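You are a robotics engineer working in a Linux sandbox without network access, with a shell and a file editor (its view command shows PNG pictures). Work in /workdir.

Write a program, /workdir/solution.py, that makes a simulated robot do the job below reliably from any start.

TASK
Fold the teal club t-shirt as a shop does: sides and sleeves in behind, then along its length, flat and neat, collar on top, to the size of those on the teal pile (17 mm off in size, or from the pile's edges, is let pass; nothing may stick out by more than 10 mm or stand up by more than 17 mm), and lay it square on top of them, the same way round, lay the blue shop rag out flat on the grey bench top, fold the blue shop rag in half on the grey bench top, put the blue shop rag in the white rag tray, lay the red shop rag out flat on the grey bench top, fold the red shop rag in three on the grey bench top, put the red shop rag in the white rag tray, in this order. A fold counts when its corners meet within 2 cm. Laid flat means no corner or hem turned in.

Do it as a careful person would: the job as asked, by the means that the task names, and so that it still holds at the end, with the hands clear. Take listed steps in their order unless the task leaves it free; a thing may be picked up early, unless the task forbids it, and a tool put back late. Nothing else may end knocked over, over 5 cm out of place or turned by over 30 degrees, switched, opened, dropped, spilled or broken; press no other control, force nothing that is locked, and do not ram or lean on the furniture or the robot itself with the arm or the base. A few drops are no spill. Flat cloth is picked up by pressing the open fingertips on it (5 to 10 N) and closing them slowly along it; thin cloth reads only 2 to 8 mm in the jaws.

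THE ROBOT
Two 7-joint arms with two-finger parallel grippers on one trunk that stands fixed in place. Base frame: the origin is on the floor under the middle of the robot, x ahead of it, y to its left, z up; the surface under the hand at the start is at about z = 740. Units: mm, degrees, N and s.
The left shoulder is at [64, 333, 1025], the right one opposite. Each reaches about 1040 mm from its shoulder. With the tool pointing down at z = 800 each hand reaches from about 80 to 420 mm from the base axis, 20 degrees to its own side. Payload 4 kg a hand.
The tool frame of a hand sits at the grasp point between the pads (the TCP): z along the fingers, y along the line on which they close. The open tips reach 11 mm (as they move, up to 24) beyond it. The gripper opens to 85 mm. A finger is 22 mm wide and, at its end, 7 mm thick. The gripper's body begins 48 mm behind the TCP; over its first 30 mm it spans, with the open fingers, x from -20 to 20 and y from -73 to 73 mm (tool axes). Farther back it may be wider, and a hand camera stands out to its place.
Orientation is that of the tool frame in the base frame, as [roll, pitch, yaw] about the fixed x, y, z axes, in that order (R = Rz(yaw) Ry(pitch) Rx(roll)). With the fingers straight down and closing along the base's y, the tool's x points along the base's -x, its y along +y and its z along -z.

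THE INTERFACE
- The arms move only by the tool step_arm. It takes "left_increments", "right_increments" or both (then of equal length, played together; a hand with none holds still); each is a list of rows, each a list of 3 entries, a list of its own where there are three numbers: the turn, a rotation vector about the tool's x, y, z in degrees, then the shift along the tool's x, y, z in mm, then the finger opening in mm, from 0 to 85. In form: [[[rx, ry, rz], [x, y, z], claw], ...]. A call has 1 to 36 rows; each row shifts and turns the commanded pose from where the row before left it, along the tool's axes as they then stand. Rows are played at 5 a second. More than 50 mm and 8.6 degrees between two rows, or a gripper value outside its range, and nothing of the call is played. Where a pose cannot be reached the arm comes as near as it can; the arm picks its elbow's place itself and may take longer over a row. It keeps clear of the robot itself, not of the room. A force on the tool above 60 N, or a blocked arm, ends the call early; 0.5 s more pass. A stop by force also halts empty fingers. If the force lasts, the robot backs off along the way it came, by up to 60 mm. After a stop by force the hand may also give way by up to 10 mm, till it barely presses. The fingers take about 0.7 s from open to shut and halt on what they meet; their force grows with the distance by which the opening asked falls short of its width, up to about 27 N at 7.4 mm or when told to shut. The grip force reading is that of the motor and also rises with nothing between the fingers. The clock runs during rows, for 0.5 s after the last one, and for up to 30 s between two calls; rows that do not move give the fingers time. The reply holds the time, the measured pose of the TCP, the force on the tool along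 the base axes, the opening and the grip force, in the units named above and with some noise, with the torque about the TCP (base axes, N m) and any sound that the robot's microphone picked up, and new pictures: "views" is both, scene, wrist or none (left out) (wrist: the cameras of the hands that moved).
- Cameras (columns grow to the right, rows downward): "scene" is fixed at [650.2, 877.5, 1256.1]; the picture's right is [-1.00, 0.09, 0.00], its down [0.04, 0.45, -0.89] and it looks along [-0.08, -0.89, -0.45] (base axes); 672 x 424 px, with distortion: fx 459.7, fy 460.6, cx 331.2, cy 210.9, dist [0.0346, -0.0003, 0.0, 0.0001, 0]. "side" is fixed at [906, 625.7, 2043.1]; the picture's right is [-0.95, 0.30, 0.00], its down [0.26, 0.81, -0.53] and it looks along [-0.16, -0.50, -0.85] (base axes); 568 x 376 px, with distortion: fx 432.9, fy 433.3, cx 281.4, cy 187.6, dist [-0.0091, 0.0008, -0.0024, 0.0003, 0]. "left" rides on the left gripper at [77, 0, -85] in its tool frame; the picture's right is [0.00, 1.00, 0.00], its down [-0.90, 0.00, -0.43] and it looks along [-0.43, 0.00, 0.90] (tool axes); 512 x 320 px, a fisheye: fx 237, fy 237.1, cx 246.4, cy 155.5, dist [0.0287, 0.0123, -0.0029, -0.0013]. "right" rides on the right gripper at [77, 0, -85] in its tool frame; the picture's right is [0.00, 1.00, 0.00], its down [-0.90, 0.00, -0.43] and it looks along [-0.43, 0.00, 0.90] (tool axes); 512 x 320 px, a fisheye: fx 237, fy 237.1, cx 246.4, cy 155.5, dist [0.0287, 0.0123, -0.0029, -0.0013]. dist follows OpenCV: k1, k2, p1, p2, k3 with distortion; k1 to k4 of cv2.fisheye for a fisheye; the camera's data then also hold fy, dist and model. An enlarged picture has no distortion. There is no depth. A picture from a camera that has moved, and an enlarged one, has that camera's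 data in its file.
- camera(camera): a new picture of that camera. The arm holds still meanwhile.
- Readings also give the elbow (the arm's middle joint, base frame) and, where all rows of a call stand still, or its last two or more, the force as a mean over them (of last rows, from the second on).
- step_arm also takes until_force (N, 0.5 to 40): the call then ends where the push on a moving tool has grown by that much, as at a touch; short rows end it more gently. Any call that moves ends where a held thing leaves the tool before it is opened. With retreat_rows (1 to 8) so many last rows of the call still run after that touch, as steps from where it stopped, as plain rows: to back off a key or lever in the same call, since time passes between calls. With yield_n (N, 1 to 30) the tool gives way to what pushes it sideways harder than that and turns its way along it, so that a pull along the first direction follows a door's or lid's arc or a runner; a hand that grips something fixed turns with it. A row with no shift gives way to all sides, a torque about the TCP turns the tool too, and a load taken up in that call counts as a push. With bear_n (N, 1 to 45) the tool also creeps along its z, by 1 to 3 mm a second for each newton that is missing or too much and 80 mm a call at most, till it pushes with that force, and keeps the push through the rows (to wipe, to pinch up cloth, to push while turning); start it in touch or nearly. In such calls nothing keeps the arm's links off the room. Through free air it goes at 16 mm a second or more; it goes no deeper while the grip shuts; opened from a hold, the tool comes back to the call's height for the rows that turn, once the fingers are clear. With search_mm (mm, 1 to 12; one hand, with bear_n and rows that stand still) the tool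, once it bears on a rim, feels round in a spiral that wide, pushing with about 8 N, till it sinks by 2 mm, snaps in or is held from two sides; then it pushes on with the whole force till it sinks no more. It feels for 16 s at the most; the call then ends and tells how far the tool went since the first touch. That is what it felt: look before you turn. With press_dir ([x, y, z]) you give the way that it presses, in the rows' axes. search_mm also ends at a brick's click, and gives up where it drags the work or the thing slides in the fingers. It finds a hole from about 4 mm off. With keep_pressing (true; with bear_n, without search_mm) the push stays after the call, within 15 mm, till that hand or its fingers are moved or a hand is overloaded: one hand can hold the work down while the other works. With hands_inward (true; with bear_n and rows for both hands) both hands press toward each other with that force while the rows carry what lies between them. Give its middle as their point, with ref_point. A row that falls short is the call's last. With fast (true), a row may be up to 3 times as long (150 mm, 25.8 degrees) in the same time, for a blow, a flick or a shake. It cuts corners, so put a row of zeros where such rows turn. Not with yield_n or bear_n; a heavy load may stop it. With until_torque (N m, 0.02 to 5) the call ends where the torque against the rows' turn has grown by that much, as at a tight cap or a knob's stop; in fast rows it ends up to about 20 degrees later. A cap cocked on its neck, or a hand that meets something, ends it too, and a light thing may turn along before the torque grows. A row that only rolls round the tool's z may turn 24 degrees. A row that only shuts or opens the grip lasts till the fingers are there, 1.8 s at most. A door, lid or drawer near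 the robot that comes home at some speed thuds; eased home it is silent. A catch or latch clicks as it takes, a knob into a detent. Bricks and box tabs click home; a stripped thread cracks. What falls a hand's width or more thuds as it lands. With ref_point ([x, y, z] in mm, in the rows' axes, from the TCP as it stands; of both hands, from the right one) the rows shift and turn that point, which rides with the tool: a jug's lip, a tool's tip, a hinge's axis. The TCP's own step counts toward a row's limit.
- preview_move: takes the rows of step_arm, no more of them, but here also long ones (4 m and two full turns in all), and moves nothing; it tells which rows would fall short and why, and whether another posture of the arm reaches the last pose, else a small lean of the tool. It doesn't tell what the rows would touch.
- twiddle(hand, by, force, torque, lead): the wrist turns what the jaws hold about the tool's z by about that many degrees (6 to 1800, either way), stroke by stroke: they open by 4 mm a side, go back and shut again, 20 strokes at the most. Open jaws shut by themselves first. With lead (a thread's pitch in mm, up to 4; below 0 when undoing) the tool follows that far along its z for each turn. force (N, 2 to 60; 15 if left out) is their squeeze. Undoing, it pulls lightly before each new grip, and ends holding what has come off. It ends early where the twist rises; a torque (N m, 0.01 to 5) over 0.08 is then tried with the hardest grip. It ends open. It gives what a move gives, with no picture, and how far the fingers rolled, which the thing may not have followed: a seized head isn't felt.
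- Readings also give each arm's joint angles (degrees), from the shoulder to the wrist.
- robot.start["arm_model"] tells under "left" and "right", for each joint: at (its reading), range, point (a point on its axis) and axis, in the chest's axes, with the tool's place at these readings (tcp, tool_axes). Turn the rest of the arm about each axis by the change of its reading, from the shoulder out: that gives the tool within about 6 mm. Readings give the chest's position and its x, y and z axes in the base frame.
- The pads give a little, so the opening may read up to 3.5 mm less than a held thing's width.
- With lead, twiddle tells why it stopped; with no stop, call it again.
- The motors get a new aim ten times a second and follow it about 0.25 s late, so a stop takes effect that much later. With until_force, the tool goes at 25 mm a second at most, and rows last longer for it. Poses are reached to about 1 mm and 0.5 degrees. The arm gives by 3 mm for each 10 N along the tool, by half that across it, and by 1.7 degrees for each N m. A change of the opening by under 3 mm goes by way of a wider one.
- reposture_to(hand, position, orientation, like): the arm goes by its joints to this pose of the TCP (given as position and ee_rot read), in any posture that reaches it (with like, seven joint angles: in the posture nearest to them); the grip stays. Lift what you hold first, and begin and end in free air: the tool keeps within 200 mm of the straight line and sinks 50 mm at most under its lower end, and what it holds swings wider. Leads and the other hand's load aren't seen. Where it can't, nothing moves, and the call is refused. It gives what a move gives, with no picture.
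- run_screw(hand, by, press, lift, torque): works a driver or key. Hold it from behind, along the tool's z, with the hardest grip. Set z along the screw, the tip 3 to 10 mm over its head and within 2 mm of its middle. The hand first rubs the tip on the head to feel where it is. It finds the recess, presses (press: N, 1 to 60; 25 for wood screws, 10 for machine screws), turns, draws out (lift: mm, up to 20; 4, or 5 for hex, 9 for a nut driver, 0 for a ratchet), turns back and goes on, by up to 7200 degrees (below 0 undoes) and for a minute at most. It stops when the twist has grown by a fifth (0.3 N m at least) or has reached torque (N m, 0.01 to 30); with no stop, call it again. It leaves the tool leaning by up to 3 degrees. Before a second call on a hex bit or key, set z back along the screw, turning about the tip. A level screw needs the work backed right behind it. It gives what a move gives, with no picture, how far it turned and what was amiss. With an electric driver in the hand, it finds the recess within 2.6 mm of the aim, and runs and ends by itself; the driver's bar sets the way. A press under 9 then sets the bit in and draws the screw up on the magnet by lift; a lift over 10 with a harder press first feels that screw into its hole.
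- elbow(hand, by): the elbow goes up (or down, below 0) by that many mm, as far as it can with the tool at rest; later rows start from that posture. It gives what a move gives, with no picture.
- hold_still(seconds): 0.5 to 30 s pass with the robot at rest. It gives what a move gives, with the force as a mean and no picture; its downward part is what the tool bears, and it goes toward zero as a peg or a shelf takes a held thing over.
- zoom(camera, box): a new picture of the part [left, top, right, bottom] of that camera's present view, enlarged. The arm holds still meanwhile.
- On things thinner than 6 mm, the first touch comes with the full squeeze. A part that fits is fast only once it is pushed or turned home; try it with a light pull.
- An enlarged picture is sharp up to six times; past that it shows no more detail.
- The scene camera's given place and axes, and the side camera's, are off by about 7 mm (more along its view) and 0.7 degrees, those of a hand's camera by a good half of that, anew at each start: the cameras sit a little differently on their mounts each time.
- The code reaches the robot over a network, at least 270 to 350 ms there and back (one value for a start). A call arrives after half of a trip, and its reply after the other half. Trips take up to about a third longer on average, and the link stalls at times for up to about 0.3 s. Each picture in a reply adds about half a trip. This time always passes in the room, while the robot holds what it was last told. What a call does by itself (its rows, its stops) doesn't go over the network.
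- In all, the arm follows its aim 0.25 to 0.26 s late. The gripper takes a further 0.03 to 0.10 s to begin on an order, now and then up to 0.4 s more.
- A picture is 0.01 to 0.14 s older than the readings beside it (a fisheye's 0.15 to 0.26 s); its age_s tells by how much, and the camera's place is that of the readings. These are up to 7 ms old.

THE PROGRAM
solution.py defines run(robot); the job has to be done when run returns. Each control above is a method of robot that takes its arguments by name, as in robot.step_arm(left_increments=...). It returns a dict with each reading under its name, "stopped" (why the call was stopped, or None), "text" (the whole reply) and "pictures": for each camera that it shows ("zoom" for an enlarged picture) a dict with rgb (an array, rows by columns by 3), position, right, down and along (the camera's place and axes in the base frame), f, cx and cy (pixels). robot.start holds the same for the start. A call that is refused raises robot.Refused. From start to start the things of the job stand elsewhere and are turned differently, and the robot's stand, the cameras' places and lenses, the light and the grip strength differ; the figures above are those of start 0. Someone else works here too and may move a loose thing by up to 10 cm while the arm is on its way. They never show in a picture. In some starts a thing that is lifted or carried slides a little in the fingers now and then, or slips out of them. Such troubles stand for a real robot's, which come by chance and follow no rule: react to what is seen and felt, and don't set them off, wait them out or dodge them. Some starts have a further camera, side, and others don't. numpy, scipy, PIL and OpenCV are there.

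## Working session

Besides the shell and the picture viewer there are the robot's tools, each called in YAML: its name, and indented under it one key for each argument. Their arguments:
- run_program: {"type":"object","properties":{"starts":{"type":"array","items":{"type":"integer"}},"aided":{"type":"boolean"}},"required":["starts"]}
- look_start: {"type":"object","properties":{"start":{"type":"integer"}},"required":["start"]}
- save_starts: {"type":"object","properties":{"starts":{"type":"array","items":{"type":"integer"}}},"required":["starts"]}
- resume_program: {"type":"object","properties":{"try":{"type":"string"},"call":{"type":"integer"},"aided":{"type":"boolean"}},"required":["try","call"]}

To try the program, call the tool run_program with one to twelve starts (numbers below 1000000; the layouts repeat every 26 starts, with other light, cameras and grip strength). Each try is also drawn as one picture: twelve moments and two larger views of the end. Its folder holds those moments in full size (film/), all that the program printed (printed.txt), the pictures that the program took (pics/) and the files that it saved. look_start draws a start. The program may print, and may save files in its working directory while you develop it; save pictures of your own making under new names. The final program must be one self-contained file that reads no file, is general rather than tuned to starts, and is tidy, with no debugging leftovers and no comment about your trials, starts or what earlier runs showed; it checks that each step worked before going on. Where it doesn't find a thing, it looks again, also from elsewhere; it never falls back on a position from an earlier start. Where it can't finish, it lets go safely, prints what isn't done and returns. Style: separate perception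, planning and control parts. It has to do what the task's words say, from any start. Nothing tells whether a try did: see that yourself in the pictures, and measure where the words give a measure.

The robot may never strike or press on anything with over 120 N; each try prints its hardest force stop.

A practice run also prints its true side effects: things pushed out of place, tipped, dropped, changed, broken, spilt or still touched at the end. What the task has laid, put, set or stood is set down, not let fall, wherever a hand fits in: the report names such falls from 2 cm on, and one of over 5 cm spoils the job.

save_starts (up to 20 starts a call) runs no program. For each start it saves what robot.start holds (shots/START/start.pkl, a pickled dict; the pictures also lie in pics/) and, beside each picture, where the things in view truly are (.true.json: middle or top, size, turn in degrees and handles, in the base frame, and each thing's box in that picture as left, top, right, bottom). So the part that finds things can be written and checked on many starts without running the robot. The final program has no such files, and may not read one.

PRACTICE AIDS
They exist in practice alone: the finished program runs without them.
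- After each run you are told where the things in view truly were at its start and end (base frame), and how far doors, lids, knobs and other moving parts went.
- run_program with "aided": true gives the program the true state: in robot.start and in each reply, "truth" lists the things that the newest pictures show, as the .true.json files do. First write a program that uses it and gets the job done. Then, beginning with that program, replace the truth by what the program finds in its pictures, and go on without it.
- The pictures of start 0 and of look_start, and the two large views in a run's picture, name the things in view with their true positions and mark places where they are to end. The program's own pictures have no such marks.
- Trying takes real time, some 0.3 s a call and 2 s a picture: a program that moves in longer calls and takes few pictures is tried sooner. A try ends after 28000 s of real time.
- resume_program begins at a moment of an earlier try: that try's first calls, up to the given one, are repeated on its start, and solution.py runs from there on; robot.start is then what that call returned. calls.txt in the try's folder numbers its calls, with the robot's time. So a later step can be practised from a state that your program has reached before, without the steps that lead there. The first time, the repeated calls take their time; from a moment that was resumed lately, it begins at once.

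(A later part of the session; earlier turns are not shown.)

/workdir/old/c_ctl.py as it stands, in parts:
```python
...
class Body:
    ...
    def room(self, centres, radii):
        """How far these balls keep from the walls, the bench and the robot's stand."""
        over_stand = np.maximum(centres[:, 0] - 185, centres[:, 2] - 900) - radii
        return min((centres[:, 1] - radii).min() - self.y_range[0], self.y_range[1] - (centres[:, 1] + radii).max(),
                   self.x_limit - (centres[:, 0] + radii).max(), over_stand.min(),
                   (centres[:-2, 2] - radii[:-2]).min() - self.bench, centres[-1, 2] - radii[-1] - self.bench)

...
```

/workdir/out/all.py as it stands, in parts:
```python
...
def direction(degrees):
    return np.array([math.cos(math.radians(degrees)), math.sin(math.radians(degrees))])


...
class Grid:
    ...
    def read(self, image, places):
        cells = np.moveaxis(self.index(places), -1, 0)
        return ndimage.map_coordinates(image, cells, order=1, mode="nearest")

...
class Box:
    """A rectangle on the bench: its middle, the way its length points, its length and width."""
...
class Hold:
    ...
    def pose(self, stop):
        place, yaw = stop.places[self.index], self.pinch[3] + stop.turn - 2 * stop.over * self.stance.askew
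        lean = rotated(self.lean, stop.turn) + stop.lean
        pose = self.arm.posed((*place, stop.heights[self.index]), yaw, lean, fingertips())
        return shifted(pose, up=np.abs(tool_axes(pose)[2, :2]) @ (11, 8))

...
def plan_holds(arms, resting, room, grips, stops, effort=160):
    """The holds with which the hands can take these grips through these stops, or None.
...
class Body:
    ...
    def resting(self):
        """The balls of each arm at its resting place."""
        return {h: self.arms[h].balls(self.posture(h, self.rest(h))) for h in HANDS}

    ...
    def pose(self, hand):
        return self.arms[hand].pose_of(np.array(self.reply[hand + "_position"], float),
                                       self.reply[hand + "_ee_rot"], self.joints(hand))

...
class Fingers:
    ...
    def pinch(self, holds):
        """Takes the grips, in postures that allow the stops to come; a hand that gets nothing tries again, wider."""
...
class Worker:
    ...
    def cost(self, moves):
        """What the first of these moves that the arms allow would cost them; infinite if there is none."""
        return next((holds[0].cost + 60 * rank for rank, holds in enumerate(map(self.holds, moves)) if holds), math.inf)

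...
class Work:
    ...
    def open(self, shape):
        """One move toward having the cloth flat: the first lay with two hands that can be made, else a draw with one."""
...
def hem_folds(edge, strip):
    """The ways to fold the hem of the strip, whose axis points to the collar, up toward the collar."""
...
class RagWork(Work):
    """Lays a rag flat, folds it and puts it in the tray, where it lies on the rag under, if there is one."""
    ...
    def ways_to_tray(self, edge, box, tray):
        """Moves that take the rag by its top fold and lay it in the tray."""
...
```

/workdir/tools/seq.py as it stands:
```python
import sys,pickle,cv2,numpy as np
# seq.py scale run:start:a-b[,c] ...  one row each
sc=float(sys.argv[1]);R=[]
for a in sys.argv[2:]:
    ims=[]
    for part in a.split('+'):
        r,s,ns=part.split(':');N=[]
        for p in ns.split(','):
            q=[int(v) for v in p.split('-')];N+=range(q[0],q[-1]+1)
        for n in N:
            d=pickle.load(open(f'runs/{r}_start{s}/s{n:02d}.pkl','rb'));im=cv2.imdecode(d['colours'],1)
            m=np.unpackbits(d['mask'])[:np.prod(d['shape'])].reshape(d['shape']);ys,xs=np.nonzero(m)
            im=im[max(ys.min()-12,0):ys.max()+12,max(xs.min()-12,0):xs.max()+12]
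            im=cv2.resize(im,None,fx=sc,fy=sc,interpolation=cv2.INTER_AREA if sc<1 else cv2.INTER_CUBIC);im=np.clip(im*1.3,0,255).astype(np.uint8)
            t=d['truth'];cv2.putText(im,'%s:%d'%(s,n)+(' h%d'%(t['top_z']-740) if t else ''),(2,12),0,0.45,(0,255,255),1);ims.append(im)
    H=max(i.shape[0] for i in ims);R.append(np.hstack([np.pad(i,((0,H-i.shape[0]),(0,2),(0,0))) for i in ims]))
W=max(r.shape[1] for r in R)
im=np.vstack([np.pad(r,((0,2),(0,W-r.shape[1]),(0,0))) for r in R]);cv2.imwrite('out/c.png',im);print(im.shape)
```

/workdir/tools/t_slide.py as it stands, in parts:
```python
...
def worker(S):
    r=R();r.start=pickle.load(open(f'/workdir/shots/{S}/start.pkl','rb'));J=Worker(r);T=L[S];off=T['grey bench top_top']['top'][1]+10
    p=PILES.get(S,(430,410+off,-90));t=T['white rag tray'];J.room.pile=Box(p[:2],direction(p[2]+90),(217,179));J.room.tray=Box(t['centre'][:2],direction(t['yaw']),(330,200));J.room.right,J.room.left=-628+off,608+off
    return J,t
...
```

```bash
cd /workdir; python3 tools/t_rc.py 1.25 069:4:24 069:4:25 069:4:30 069:4:31 069:10:32 069:10:33 069:10:43 069:10:44 069:13:39 069:13:40 069:13:49 069:13:52 069:13:57 069:13:58 069:17:20 069:17:21 069:17:28 069:17:29 069:20:43 069:20:44 069:22:25 069:22:27 069:22:28 069:22:33 069:22:34; for s in 4 10 13 17 20 22; do grep -A12 -h "PLAN put the [br]" runs/069_start$s/log.txt | grep "PINCHED\|AGAIN\|LAID" | tr '\n' ' '; echo; done
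```

```text
PINCHED 3.2 2.9 LAID 2.2 2.9 PINCHED 2.2 2.7 LAID 2.2 2.7 
PINCHED 2.6 8.2 LAID 2.6 2.9 PINCHED 2.3 2.1 LAID 2.3 2.1 
PINCHED 3.0 3.0 LAID 2.7 3.0 AGAIN [('right', 0.0)] AGAIN [('right', 0.0)] AGAIN [('right', 0.0)] PINCHED 3.4 2.0 LAID 2.3 2.0 
PINCHED 3.2 3.1 LAID 2.8 2.8 PINCHED 2.4 2.6 LAID 2.4 2.6 
PINCHED 2.7 2.8 LAID 2.7 2.8 
AGAIN [('left', 0.5)] AGAIN [('left', 0.0)] PINCHED 2.9 2.5 LAID 2.9 2.5 PINCHED 7.6 2.1 LAID 2.7 2.1 
```

View /workdir/out/c.png

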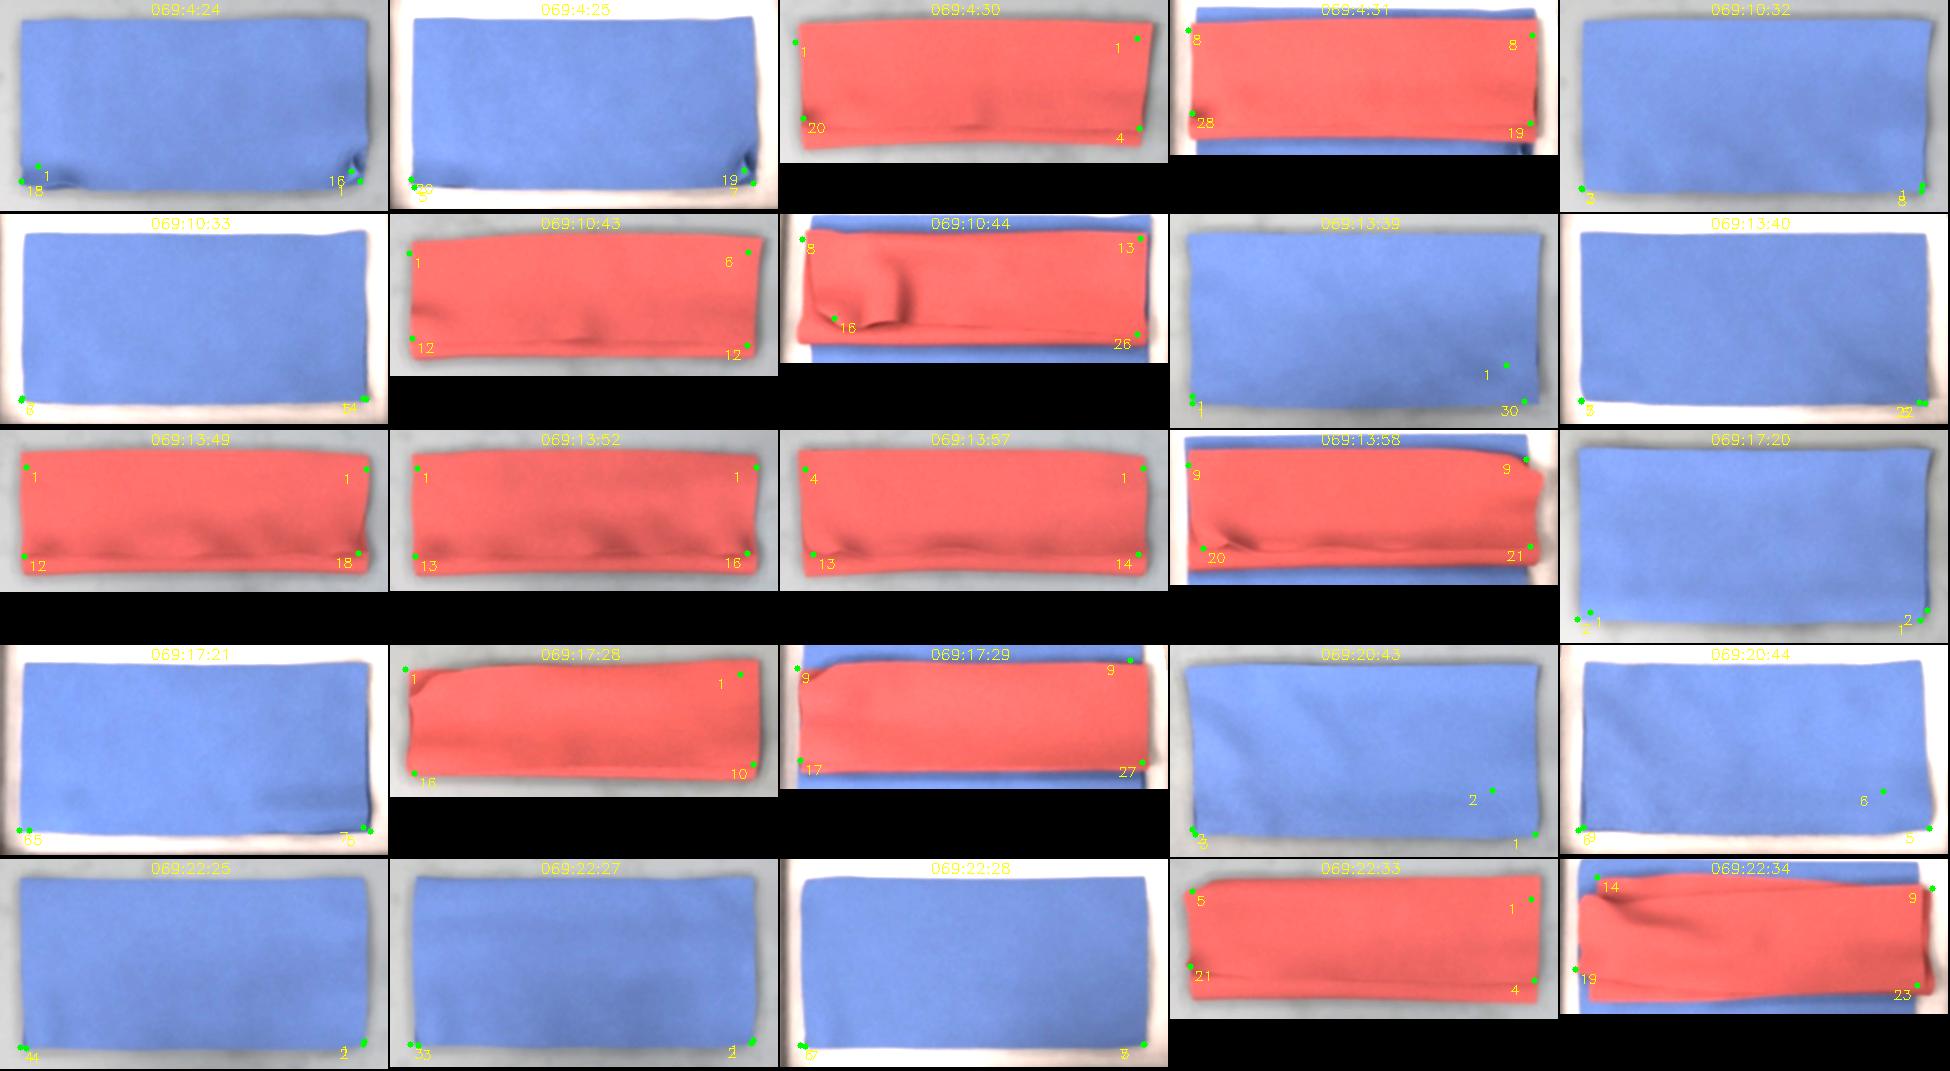

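```bash
cd /workdir; python3 tools/t_rc.py 0.9 069:20:{25,26,27,28,29,30,31,32,33,34,35,36,37,38,39,40,41,42} 069:4:{19,20,21,22,23} 069:13:{35,36,37,38}; grep -h FLAWS runs/069_start20/log.txt | cut -c1-80 | head -20; sed -n 1,203p src/f_fit.py | grep -n "def bluntness" -A16
```

```text
FLAWS [272. 273.] [10.  37.8  1.6  1.6]
FLAWS [272.8 273.2] [10.3 21.8  2.1  0.5]
FLAWS [271.6 273.2] [ 9.7 21.1  0.9  0.5]
FLAWS [271.6 273.2] [ 9.7 21.1  0.9  0.5]
FLAWS [271.7 275.1] [ 6.6 24.6  1.5  3.6]
FLAWS [272.9 274.4] [ 7.4 21.5  1.6  3. ]
FLAWS [272.3 275.3] [ 5.7 20.3  2.3  3.1]
FLAWS [272.3 275.3] [ 5.7 20.3  2.3  3.1]
FLAWS [272.4 276.4] [ 6.4  4.1 29.6  5.4]
FLAWS [272.5 274.5] [ 7.9  5.9 33.2  5.3]
FLAWS [271.2 274.2] [ 7.8  5.  27.6  5.4]
FLAWS [271.2 274.2] [ 7.8  5.  27.6  5.4]
FLAWS [273.9 276.5] [ 6.3  3.  32.4 -0.1]
FLAWS [272.3 274.9] [ 6.7  2.8 28.5  0.2]
FLAWS [272.1 274.5] [ 6.3  2.9 29.4  1.1]
FLAWS [272.1 274.5] [ 6.3  2.9 29.4  1.1]
FLAWS [260.1 274.3] [ 4.6 29.7  0.6 10.8]
FLAWS [271. 274.] [ 2.3 25.2  1.1  4.4]
FLAWS [272.  273.4] [ 2.6 22.7  0.4  4.9]
FLAWS [272.  273.4] [ 2.6 22.7  0.4  4.9]
110:    def bluntness(self, tip):
111-        """How much cloth lies round a tip, against what lies round a square corner."""
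112-        return np.count_nonzero(np.linalg.norm(self.points - tip, axis=1) < 26) * self.grid.cell ** 2 / (math.pi * 26 ** 2 / 4)
113-
114-    def side(self, index, sense):
115-        """The line that the outline follows from one of its points on, how far it strays from it, and how far it runs."""
116-        ahead = self.rim[(index + sense * np.arange(5, 150)) % len(self.rim)]
117-        middle = ahead[:22].mean(0)
118-        way = np.linalg.svd(ahead[:22] - middle)[2][0]
119-        way *= np.sign(way @ (ahead[21] - ahead[0]))
120-        count = 12
121-        while count < len(ahead) - 1 and np.abs((ahead[:count] - ahead[0]) @ left_of(unit(ahead[count] - ahead[0]))).max() < 6:
122-            count += 1
123-        return middle, way, np.abs((ahead[:22] - middle) @ left_of(way)).max(), length(ahead[count - 5] - self.rim[index])
124-
125-    def corners(self):
126-        """The outline's square corners."""
```

View /workdir/out/c.png

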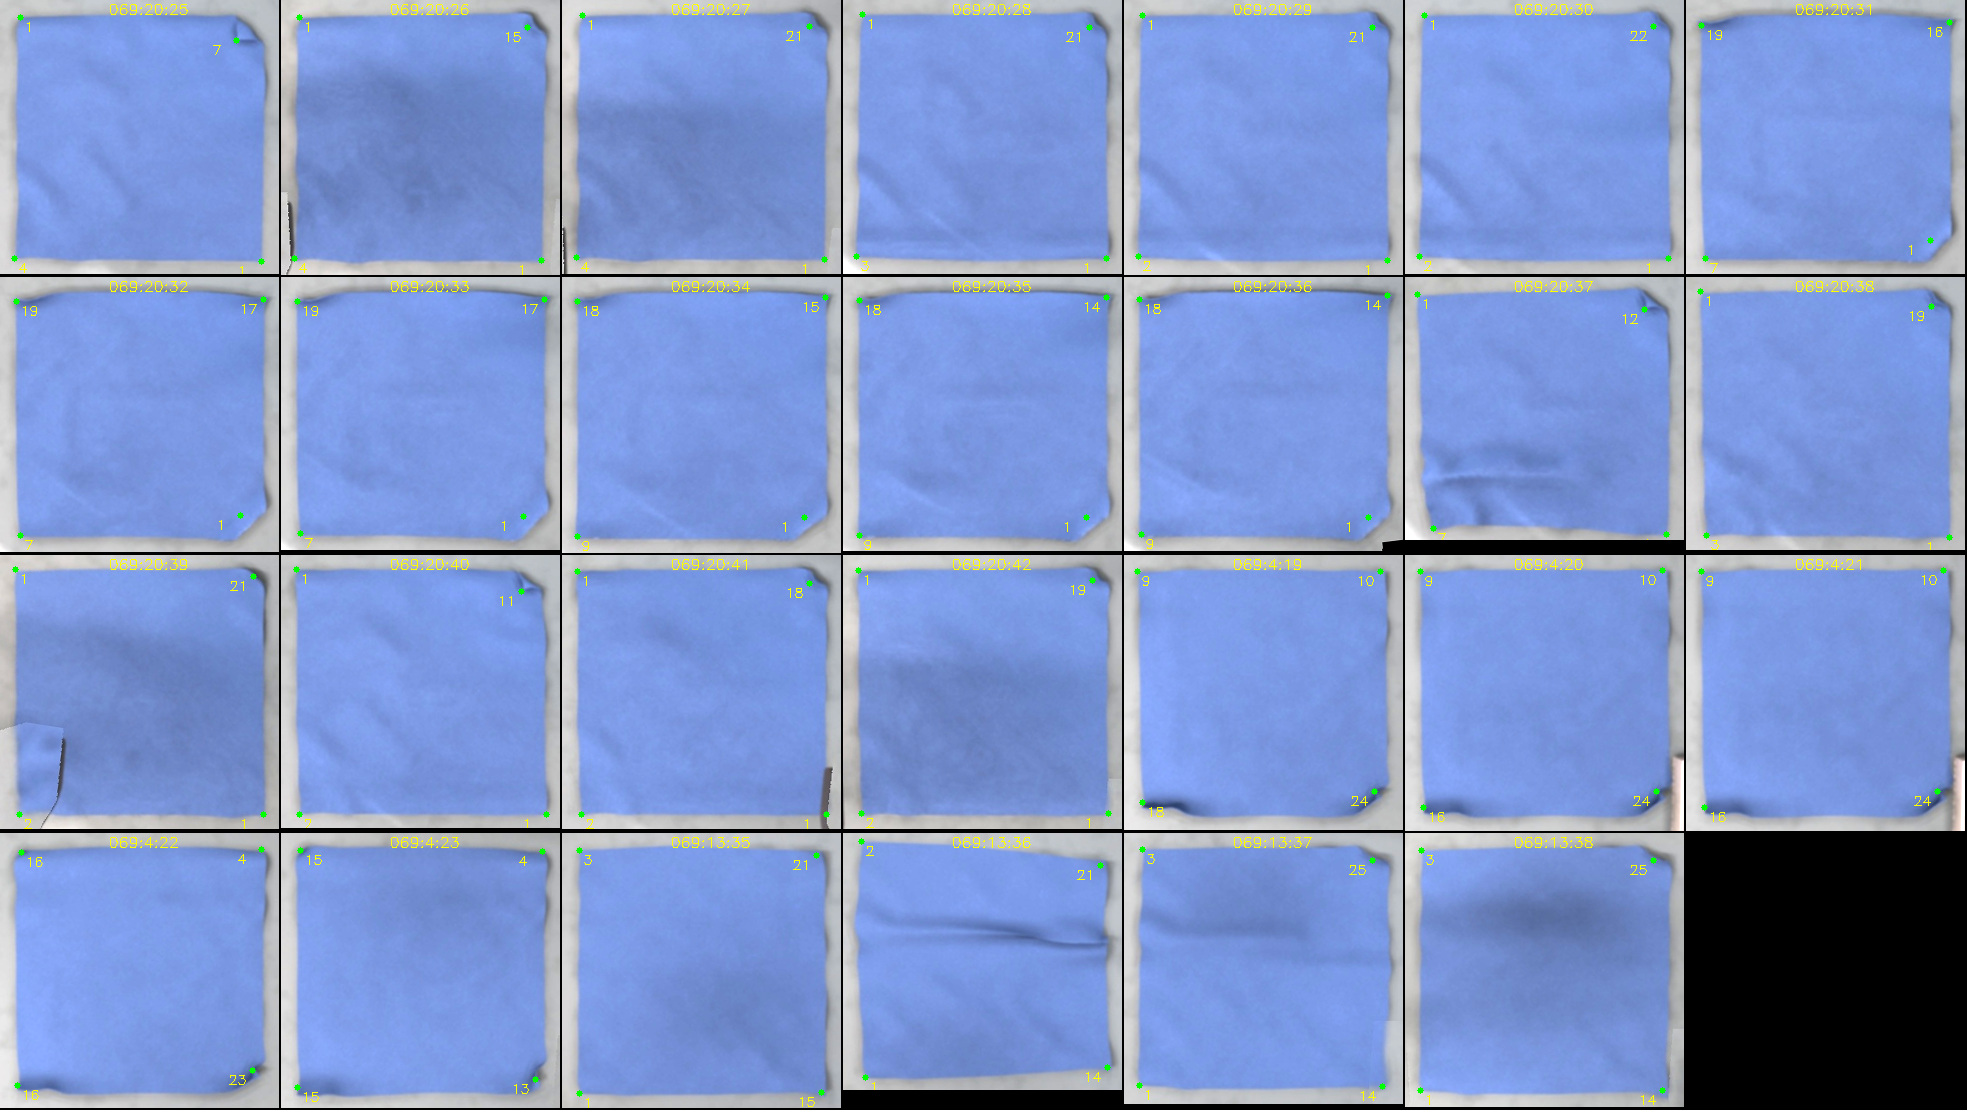

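```bash
cd /workdir; python3 tools/seq.py 0.75 069:20:45-60 >/dev/null; cat > tools/t_x.py <<'E'
exec(open('/workdir/tools/t_slide.py').read().split("if __name__")[0])
J,t=worker(13);J.room.pile=Box((400,486),direction(18),(217,179))
def show(h,m): return '%.0f %s'%(h[0].cost,[(x.hand[0],x.pinch[3:].round().tolist(),x.pose(m.stops[-1])[4:].round().tolist()) for x in h]) if h else '-'
for c,a in(((513.7,31.8),88.7),((520,45),90),((490,30),90),((550,30),90),((513,0),90),((513,70),90),((513,30),95),((513,30),83)):
  for eff in (160,1000):
    t0=time.time();o=[]
    for m in hem_folds(as_planned,Box(c,direction(a),(428,180))):
        o.append(show(plan_holds(J.body.arms,J.body.resting(),J.room,m.grips,m.stops,eff),m))
        if o[-1]!='-': break
    print(c,a,eff,o,'%.1f'%(time.time()-t0),flush=True)
    if o[0]!='-': break
W=RagWork(J,'blue',2,1e9)
for c in ((687,50),(660,50),(630,50),(687,0)):
    t0=time.time();print(c,J.cost(W.ways_to_tray(as_planned,Box(c,direction(168.9),(137,277)),J.room.tray)),time.time()-t0)
E
python3 tools/t_x.py
```

```text
(513.7, 31.8) 88.7 160 ['-', '-', '-', '-'] 0.0
(513.7, 31.8) 88.7 1000 ['-', '-', '-', '-'] 0.0
(520, 45) 90 160 ["50 [('r', [360.0, 15.0, -0.0], [23.0, -20.0]), ('l', [180.0, 0.0, 0.0], [0.0, -30.0])]"] 0.3
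(490, 30) 90 160 ['-', '-', '-', '-'] 0.0
(490, 30) 90 1000 ['-', '-', '-', '-'] 0.0
(550, 30) 90 160 ["56 [('l', [0.0, 15.0, 0.0], [16.0, -30.0]), ('r', [180.0, 0.0, 0.0], [24.0, -8.0])]"] 0.3
(513, 0) 90 160 ['-', '-', '-', '-'] 0.0
(513, 0) 90 1000 ['-', '-', '-', '-'] 0.0
(513, 70) 90 160 ["48 [('r', [360.0, 15.0, -0.0], [25.0, -18.0]), ('l', [180.0, 0.0, 0.0], [0.0, -30.0])]"] 0.3
(513, 30) 95 160 ["98 [('l', [30.0, -13.0, -7.0], [19.0, -28.0]), ('r', [160.0, -28.0, 10.0], [21.0, -10.0])]"] 0.6
(513, 30) 83 160 ['-', '-', '-', '-'] 0.0
(513, 30) 83 1000 ['-', '-', '-', '-'] 0.0
(687, 50) inf 0.04277992248535156
(660, 50) 56.13983922515767 0.04293346405029297
(630, 50) 25.377229559307136 0.08542943000793457
(687, 0) inf 0.044013023376464844
```

View /workdir/out/c.png

```text
read_image /workdir/out/c.png failed: ret.returncode=1, ret.stderr=b'convert: the picture is 4193x186 pixels; each side may be at most 4096\n'
```

```bash
cd /workdir; ls; wc -l src/*.py; cat src/z_dev.py
```

```text
exp
log.txt
old
out
pics
runs
shots
solution.py
src
start0
tools
    69 src/a_head.py
   217 src/b_kin.py
   174 src/d_cam.py
     2 src/dev_starts.py
   168 src/e_see.py
   203 src/f_fit.py
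   355 src/g_plan.py
   376 src/h_ctl.py
   129 src/i_eyes.py
   217 src/j_moves.py
   269 src/k_job.py
   223 src/l_rags.py
   104 src/z_dev.py
  2506 total


import pickle,traceback,os
np.set_printoptions(precision=1,suppress=True,linewidth=170)
V=dict(n=6,press=7,flean=30,tlean=25,tlow=4,wipe=20,taut=1.5,slack=14,drag1=140,drag2=70,drag3=8,U=165,snap=False,film=False,
 arc=((0.15, 0.42, 0), (0.5, 0.8, 0), (0.78, 0.66, 0.5), (0.94, 0.33, 1), (1.0, 0.0, 1)),moves=14,hints=((-1,0),(0,1),(0,-1),(1,0)),rin=13,rw=42,rlean=30,rdrag=35,rlow=8,zb=-10,zf=4,zslide=0,cslack=1,cin=0,cdiag=0,stack=0,cdrag=0,coff=0,cw=36,cd=24,cs=85,back=8,cforth=2,cunroll=True,
 farea=71000,blunt=1.5,rfloor=5,uback=10,uforth=12,kpress=5,sc=14,hw=44,hd=34,offd=120,var='',dip=3,cslide=1,how='near',iron=10,easy=8,rwipe=20,rrise=1,clean=0,copen=30,crise=1,ipress=4,idip=0,plow=6,
 cuff=136,hemd=415,bulge=3,taper=3,sfloor=2,sw=36,sd=28,swipe=20,sslide=0,sleast=1.85,sopen=20,srise=1,slean=30,hemw=66,L=230,hbulge=6,hfloor=8,mw=40,md=32,mwipe=20,mslide=0,W=185,W2=185,first=12,pw=44,pd=34,ps=62,pslide=0,pdip=0,pback=8,pfloor=6,pwipe=30,
 sflat=0.95,lw=37,ld=29,ew=40,dw=38,clear=False,pat1=False)
V.update(sfloor=8,swipe=22,srise=4,W=180,W2=189,taper=6,L=223,pback=-3,pover=(19,18),bearings=((-15,0,15),(-45,-30),(30,45),(-90,-75,-60),(60,75,90),range(135,226,15)),nlies=3,
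 rwipe=16,rrise=4,zf=6,zb=-14,how='ends',cin=25,cw=44,cd=34,dip=(2.0,3.0),cpress=12,rpress=8,dhigh=62,croll=34,cslack=8,lslack=2,cflip=0,cunroll=False,top=(136,85),cdrag=14,cforth=22,copen=20,crise=1,cs=105)
HALF=(((37,70),(93,137)),50,((-159,179,20),(-159,128,20),(-129,115,20),(-84,85,20),(-45,45,24),(0,8,24)))
def THIRD(back=98,lean=25,ahead=26,l0=12): return (((31,46),(62,87),(20,188)),ahead,((31,220,0),(31,182,0),(13,166,0),(-back,110,l0),(12-back,80,l0),(-40,62,l0),(-11,35,lean),(0,8,lean)))
V.update(cw=(48,39),cd=19,zb=-13,cpress=8,dip=(1.5,3),cslack=3,carry=(HALF,THIRD()),tleans=(25,12,0,-15,-30))
NAMES=dict(teal='teal club t-shirt',blue='blue shop rag',red='red shop rag')
LOG=open('log.txt','w');D=dict(n=0,k=0)
def log(*a): print(*a,file=LOG,flush=True)
class Spy:
    def __init__(s,r): s.r=r;s.start=r.start;s.Refused=r.Refused;s.n=0;s.t=0;s.truth={}
    def __getattr__(s,name):
        def f(**k):
            t=time.time();rep=getattr(s.r,name)(**k);s.n+=1;s.t=rep.get('t') or s.t
            for th in rep.get('truth') or []: s.truth[th['name']+('_top' if 'top' in th else '')]=th
            hs=[h for h in HANDS if h+'_increments' in k or k.get('hand')==h]
            odd=[l[:150] for l in rep['text'].split('\n') if ':' not in l[:24] and 'allow a turn' not in l and name not in('camera','zoom')]
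            log('  #%d'%s.n,name,len(k.get(hs[0]+'_increments',[])) if hs else k.get('camera'),{a:b for a,b in k.items() if a in('bear_n','until_force','fast')} or '','t',rep.get('t') or '',*['%s %s F%s w%s q%s'%(h[0],np.round(rep[h+'_position']).astype(int),np.array(rep[h+'_force']),rep[h+'_width'],np.round(rep[h+'_joint angles'][:3]).astype(int)) for h in hs if h+'_position' in rep],*odd)
            return rep
        return f
def shown(s):
    c=s.colours;g=c[...,0]-(c[...,1]+c[...,2])/3+4.9
    return np.ascontiguousarray((np.clip(np.exp(np.stack([g+c[...,2],g,g+c[...,1]],-1))-3,0,255)*(s.merit>0)[...,None]).astype(np.uint8))
DG=Grid((200,-450),(900,650),1.25)
def poly(P,col=(0,255,255),closed=True): cv2.polylines(D['im'],[(DG.index(np.array(P))[:,::-1]*8).astype(np.int32)],closed,col,1,cv2.LINE_AA,3)
def text(t,row=0): cv2.putText(D['im'],t,(8,60+26*row),0,0.8,(255,255,255),2)
def save(): cv2.imwrite('o%02d.jpg'%D['n'],D['im'],[cv2.IMWRITE_JPEG_QUALITY,92])
def SCENE(J):
    if 'scene' not in D: D['scene']=J.body.robot.camera(camera='scene')['pictures']['scene']
    return D['scene']
def survey(J,key=None):
    f='/workdir/out/survey_%s.pkl'%key
    if key and os.path.exists(f):
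        d=pickle.load(open(f,'rb'));E=J.eyes;E.mounts,E.colours=d['m'],d['c'];E.sample=E.view('left',d['p']);R=J.room;R.left,R.right=d['lr'];R.pile,R.tray=Box(*d['pile']),Box(*d['tray']);return
    J.eyes.survey();R=J.room
    if key: pickle.dump(dict(m=J.eyes.mounts,c=J.eyes.colours,p=J.body.picture('left'),lr=(R.left,R.right),pile=(R.pile.centre,R.pile.axis,R.pile.size),tray=(R.tray.centre,R.tray.axis,R.tray.size)),open(f,'wb'))
def hook(kind,*a):
    J=D['J'];R=D['R']
    if kind=='look':
        cloth,shape,views=a;D['n']+=1;D['im']=shown(Sight(DG,shape.sight.z,views));t=R.truth.get(NAMES[cloth])
        log('LOOK',D['n'],cloth,'t',R.t,'area %.0f'%shape.area,'views',len(views),*([t['own_corners'],t.get('neck'),'open',t['lies_open'],'top',t['top_z']] if t else []))
        if cloth=='teal' and shape.sight.z>780: log('PILE',[v for k,v in R.truth.items() if 'folded' in k])
        if t: text('top %d open %.2f'%(t['top_z']-740,t['lies_open']),1)
        for b in (J.room.pile,J.room.tray): poly(b.outline(),(200,200,200))
        s=shape.sight;pickle.dump(dict(cloth=cloth,corner=s.grid.corner,z=s.z,colours=cv2.imencode('.jpg',shown(s),[cv2.IMWRITE_JPEG_QUALITY,96])[1],mask=np.packbits(shape.mask),shape=s.grid.shape,truth=t),open('s%02d.pkl'%D['n'],'wb'))
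        save()
    elif kind=='fit':
        shape,lie,flat,creased=a;log('FIT flat %.3f creased %.3f'%(flat.score,creased.score),shape.printed)
        text('%.2f %.2f'%(flat.score,creased.score))
        if lie.score>0.8:
            P=lie.spread(lie.pattern);poly(P)
            if lie.creased: poly(lie.mirror(P),(255,0,255))
        save()
    elif kind=='corners':
        for c in a[0].corners():
            poly([c.tip+c.ways[0]*c.runs[0],c.tip,c.tip+c.ways[1]*c.runs[1]],closed=False)
        log('CORNERS',*['%s %.0f %s'%(c.tip.round(),c.flaw,np.round(c.runs)) for c in a[0].corners()]);save()
    elif kind=='box':
        log('BOX',a[0].centre,'%.1f'%heading(a[0].axis),a[0].size,*a[1:]);poly(a[0].outline());text('%d x %d'%tuple(a[0].size));save()
    elif kind=='plan':
        name,grips,holds,stops=a
        log('PLAN',name,'#%d'%R.n,*['%s %s %s -> %s %s'%(h.hand[0],h.grip.edge.round(),h.pinch[3:].round(),stops[-1].places[h.index].round(),h.pose(stops[-1])[3:].round()) for h in holds]);text(name,2)
        P=np.array([(*h.grip.edge,740) for h in holds]+[(*stops[-1].places[h.index],740) for h in holds]);D['focus']=np.vstack([P+(50,0,0),P-(50,0,0),P+(0,0,140)])
        for h in holds:
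            t=h.pinch[:3]+tool_axes(h.pinch)@fingertips(h.grip.opening);c=direction(h.pinch[3]+90);col=(0,255,0) if h.hand=='left' else (0,120,255)
            for sg in(1,-1): poly(Box(t[:2]+sg*c*(h.grip.opening/2+3.5),c,(7,22)).outline(),col)
            poly([s.places[h.index] for s in stops[-3:]],col,False)
        save()
    elif callable(V.get(kind)): V[kind](*a)
    elif kind=='strip': pass
    elif kind in('hover','pinched','laid','released','film'):
        if kind in('pinched','laid'): D.setdefault('w',[]).append([J.body.width(h.hand) for h in a[0]]);log(kind.upper(),*D['w'][-1])
        if V['film'] and kind!='hover':
            P=D['focus'];c=SCENE(J);q=(P-c['position'])@np.array([c['right'],c['down'],c['along']]).T;px=q[:,:2]/q[:,2:]*c['f']+(c['cx'],c['cy'])
            lo,hi=np.clip(px.min(0),0,(600,380)),np.clip(px.max(0),30,(671,423));im=J.body.robot.zoom(camera='scene',box=[int(v) for v in(*lo,*hi)])['pictures']['zoom']['rgb'][...,::-1]
            im=cv2.resize(im,(480,int(480*im.shape[0]/im.shape[1])),interpolation=cv2.INTER_AREA);cv2.putText(im,'%d %s'%(D['n'],kind),(2,30),0,0.5,(0,255,255));D['f']=D.get('f',0)+1;cv2.imwrite('f%02d.jpg'%D['f'],im)
        if V['snap'] and kind!='hover':
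            P=J.body.tip('left') if kind!='released' else D['P'];D['P']=P;c=SCENE(J);q=(P+(0,0,8)-c['position'])@np.array([c['right'],c['down'],c['along']]).T;m=q[:2]/q[2]*c['f']+(c['cx'],c['cy'])
            im=J.body.robot.zoom(camera='scene',box=[int(v) for v in(*(m-30),*(m+30))])['pictures']['zoom']['rgb'][...,::-1];im=np.clip(cv2.resize(im,(300,300),interpolation=cv2.INTER_AREA)*1.2,0,255).astype(np.uint8)
            D['k']+=1;cv2.putText(im,'%d %s'%(D['n'],kind),(2,14),0,0.5,(0,255,255));cv2.imwrite('w%02d.jpg'%D['k'],im)
    else: log(kind.upper(),*a)
def closeup(place,label,half=45,z=BENCH+3):
    J=D['J'];hand='left' if place[1]>0 else 'right';arm=J.body.arms[hand];yaw=J.body.pose(hand)[3]
    pose=arm.posed((*place,z+75),yaw);pose[:2]-=(tool_axes(pose)@(45,0,0))[:2]
    if length(J.body.pose(hand)[:3]-pose[:3])<130: J.body.go({hand:[pose]},openings={hand:85})
    else: J.body.travel({hand:pose},{hand:85})
    g=Grid.around([place],half,half/150);v=J.eyes.closer(hand,J.eyes.sample.from_pose(J.body.pose(hand)),Box(place,(1,0),(2*half,2*half)).outline(),z)
    im=np.clip(v.top(g,z)[0][...,::-1]*1.3,0,255).astype(np.uint8).copy();cv2.putText(im,label,(2,30),0,0.5,(0,255,255));D['k']+=1;cv2.imwrite('w%02d.jpg'%D['k'],im)
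def run(robot):
    D['start']=STARTS.get(tuple(int(v) for v in robot.start['pictures'].get('scene',{'position':[0,0]})['position'][:2]))
    D['R']=Spy(robot);log('KEYS',list(robot.start),os.getcwd(),time.time())
    if 'arm_model' not in robot.start or 'left_position' not in robot.start:
        r=robot.hold_still(seconds=0.5);D['R'].start={'chest position':[0.1,-0.1,1024.8],**robot.start,**r,'arm_model':MODEL};D['t0']=r['t']
    D['J']=Worker(D['R'])
    try: main(D['J'],D['start'])
    except Exception: log(traceback.format_exc());print(traceback.format_exc()[-200:])
```

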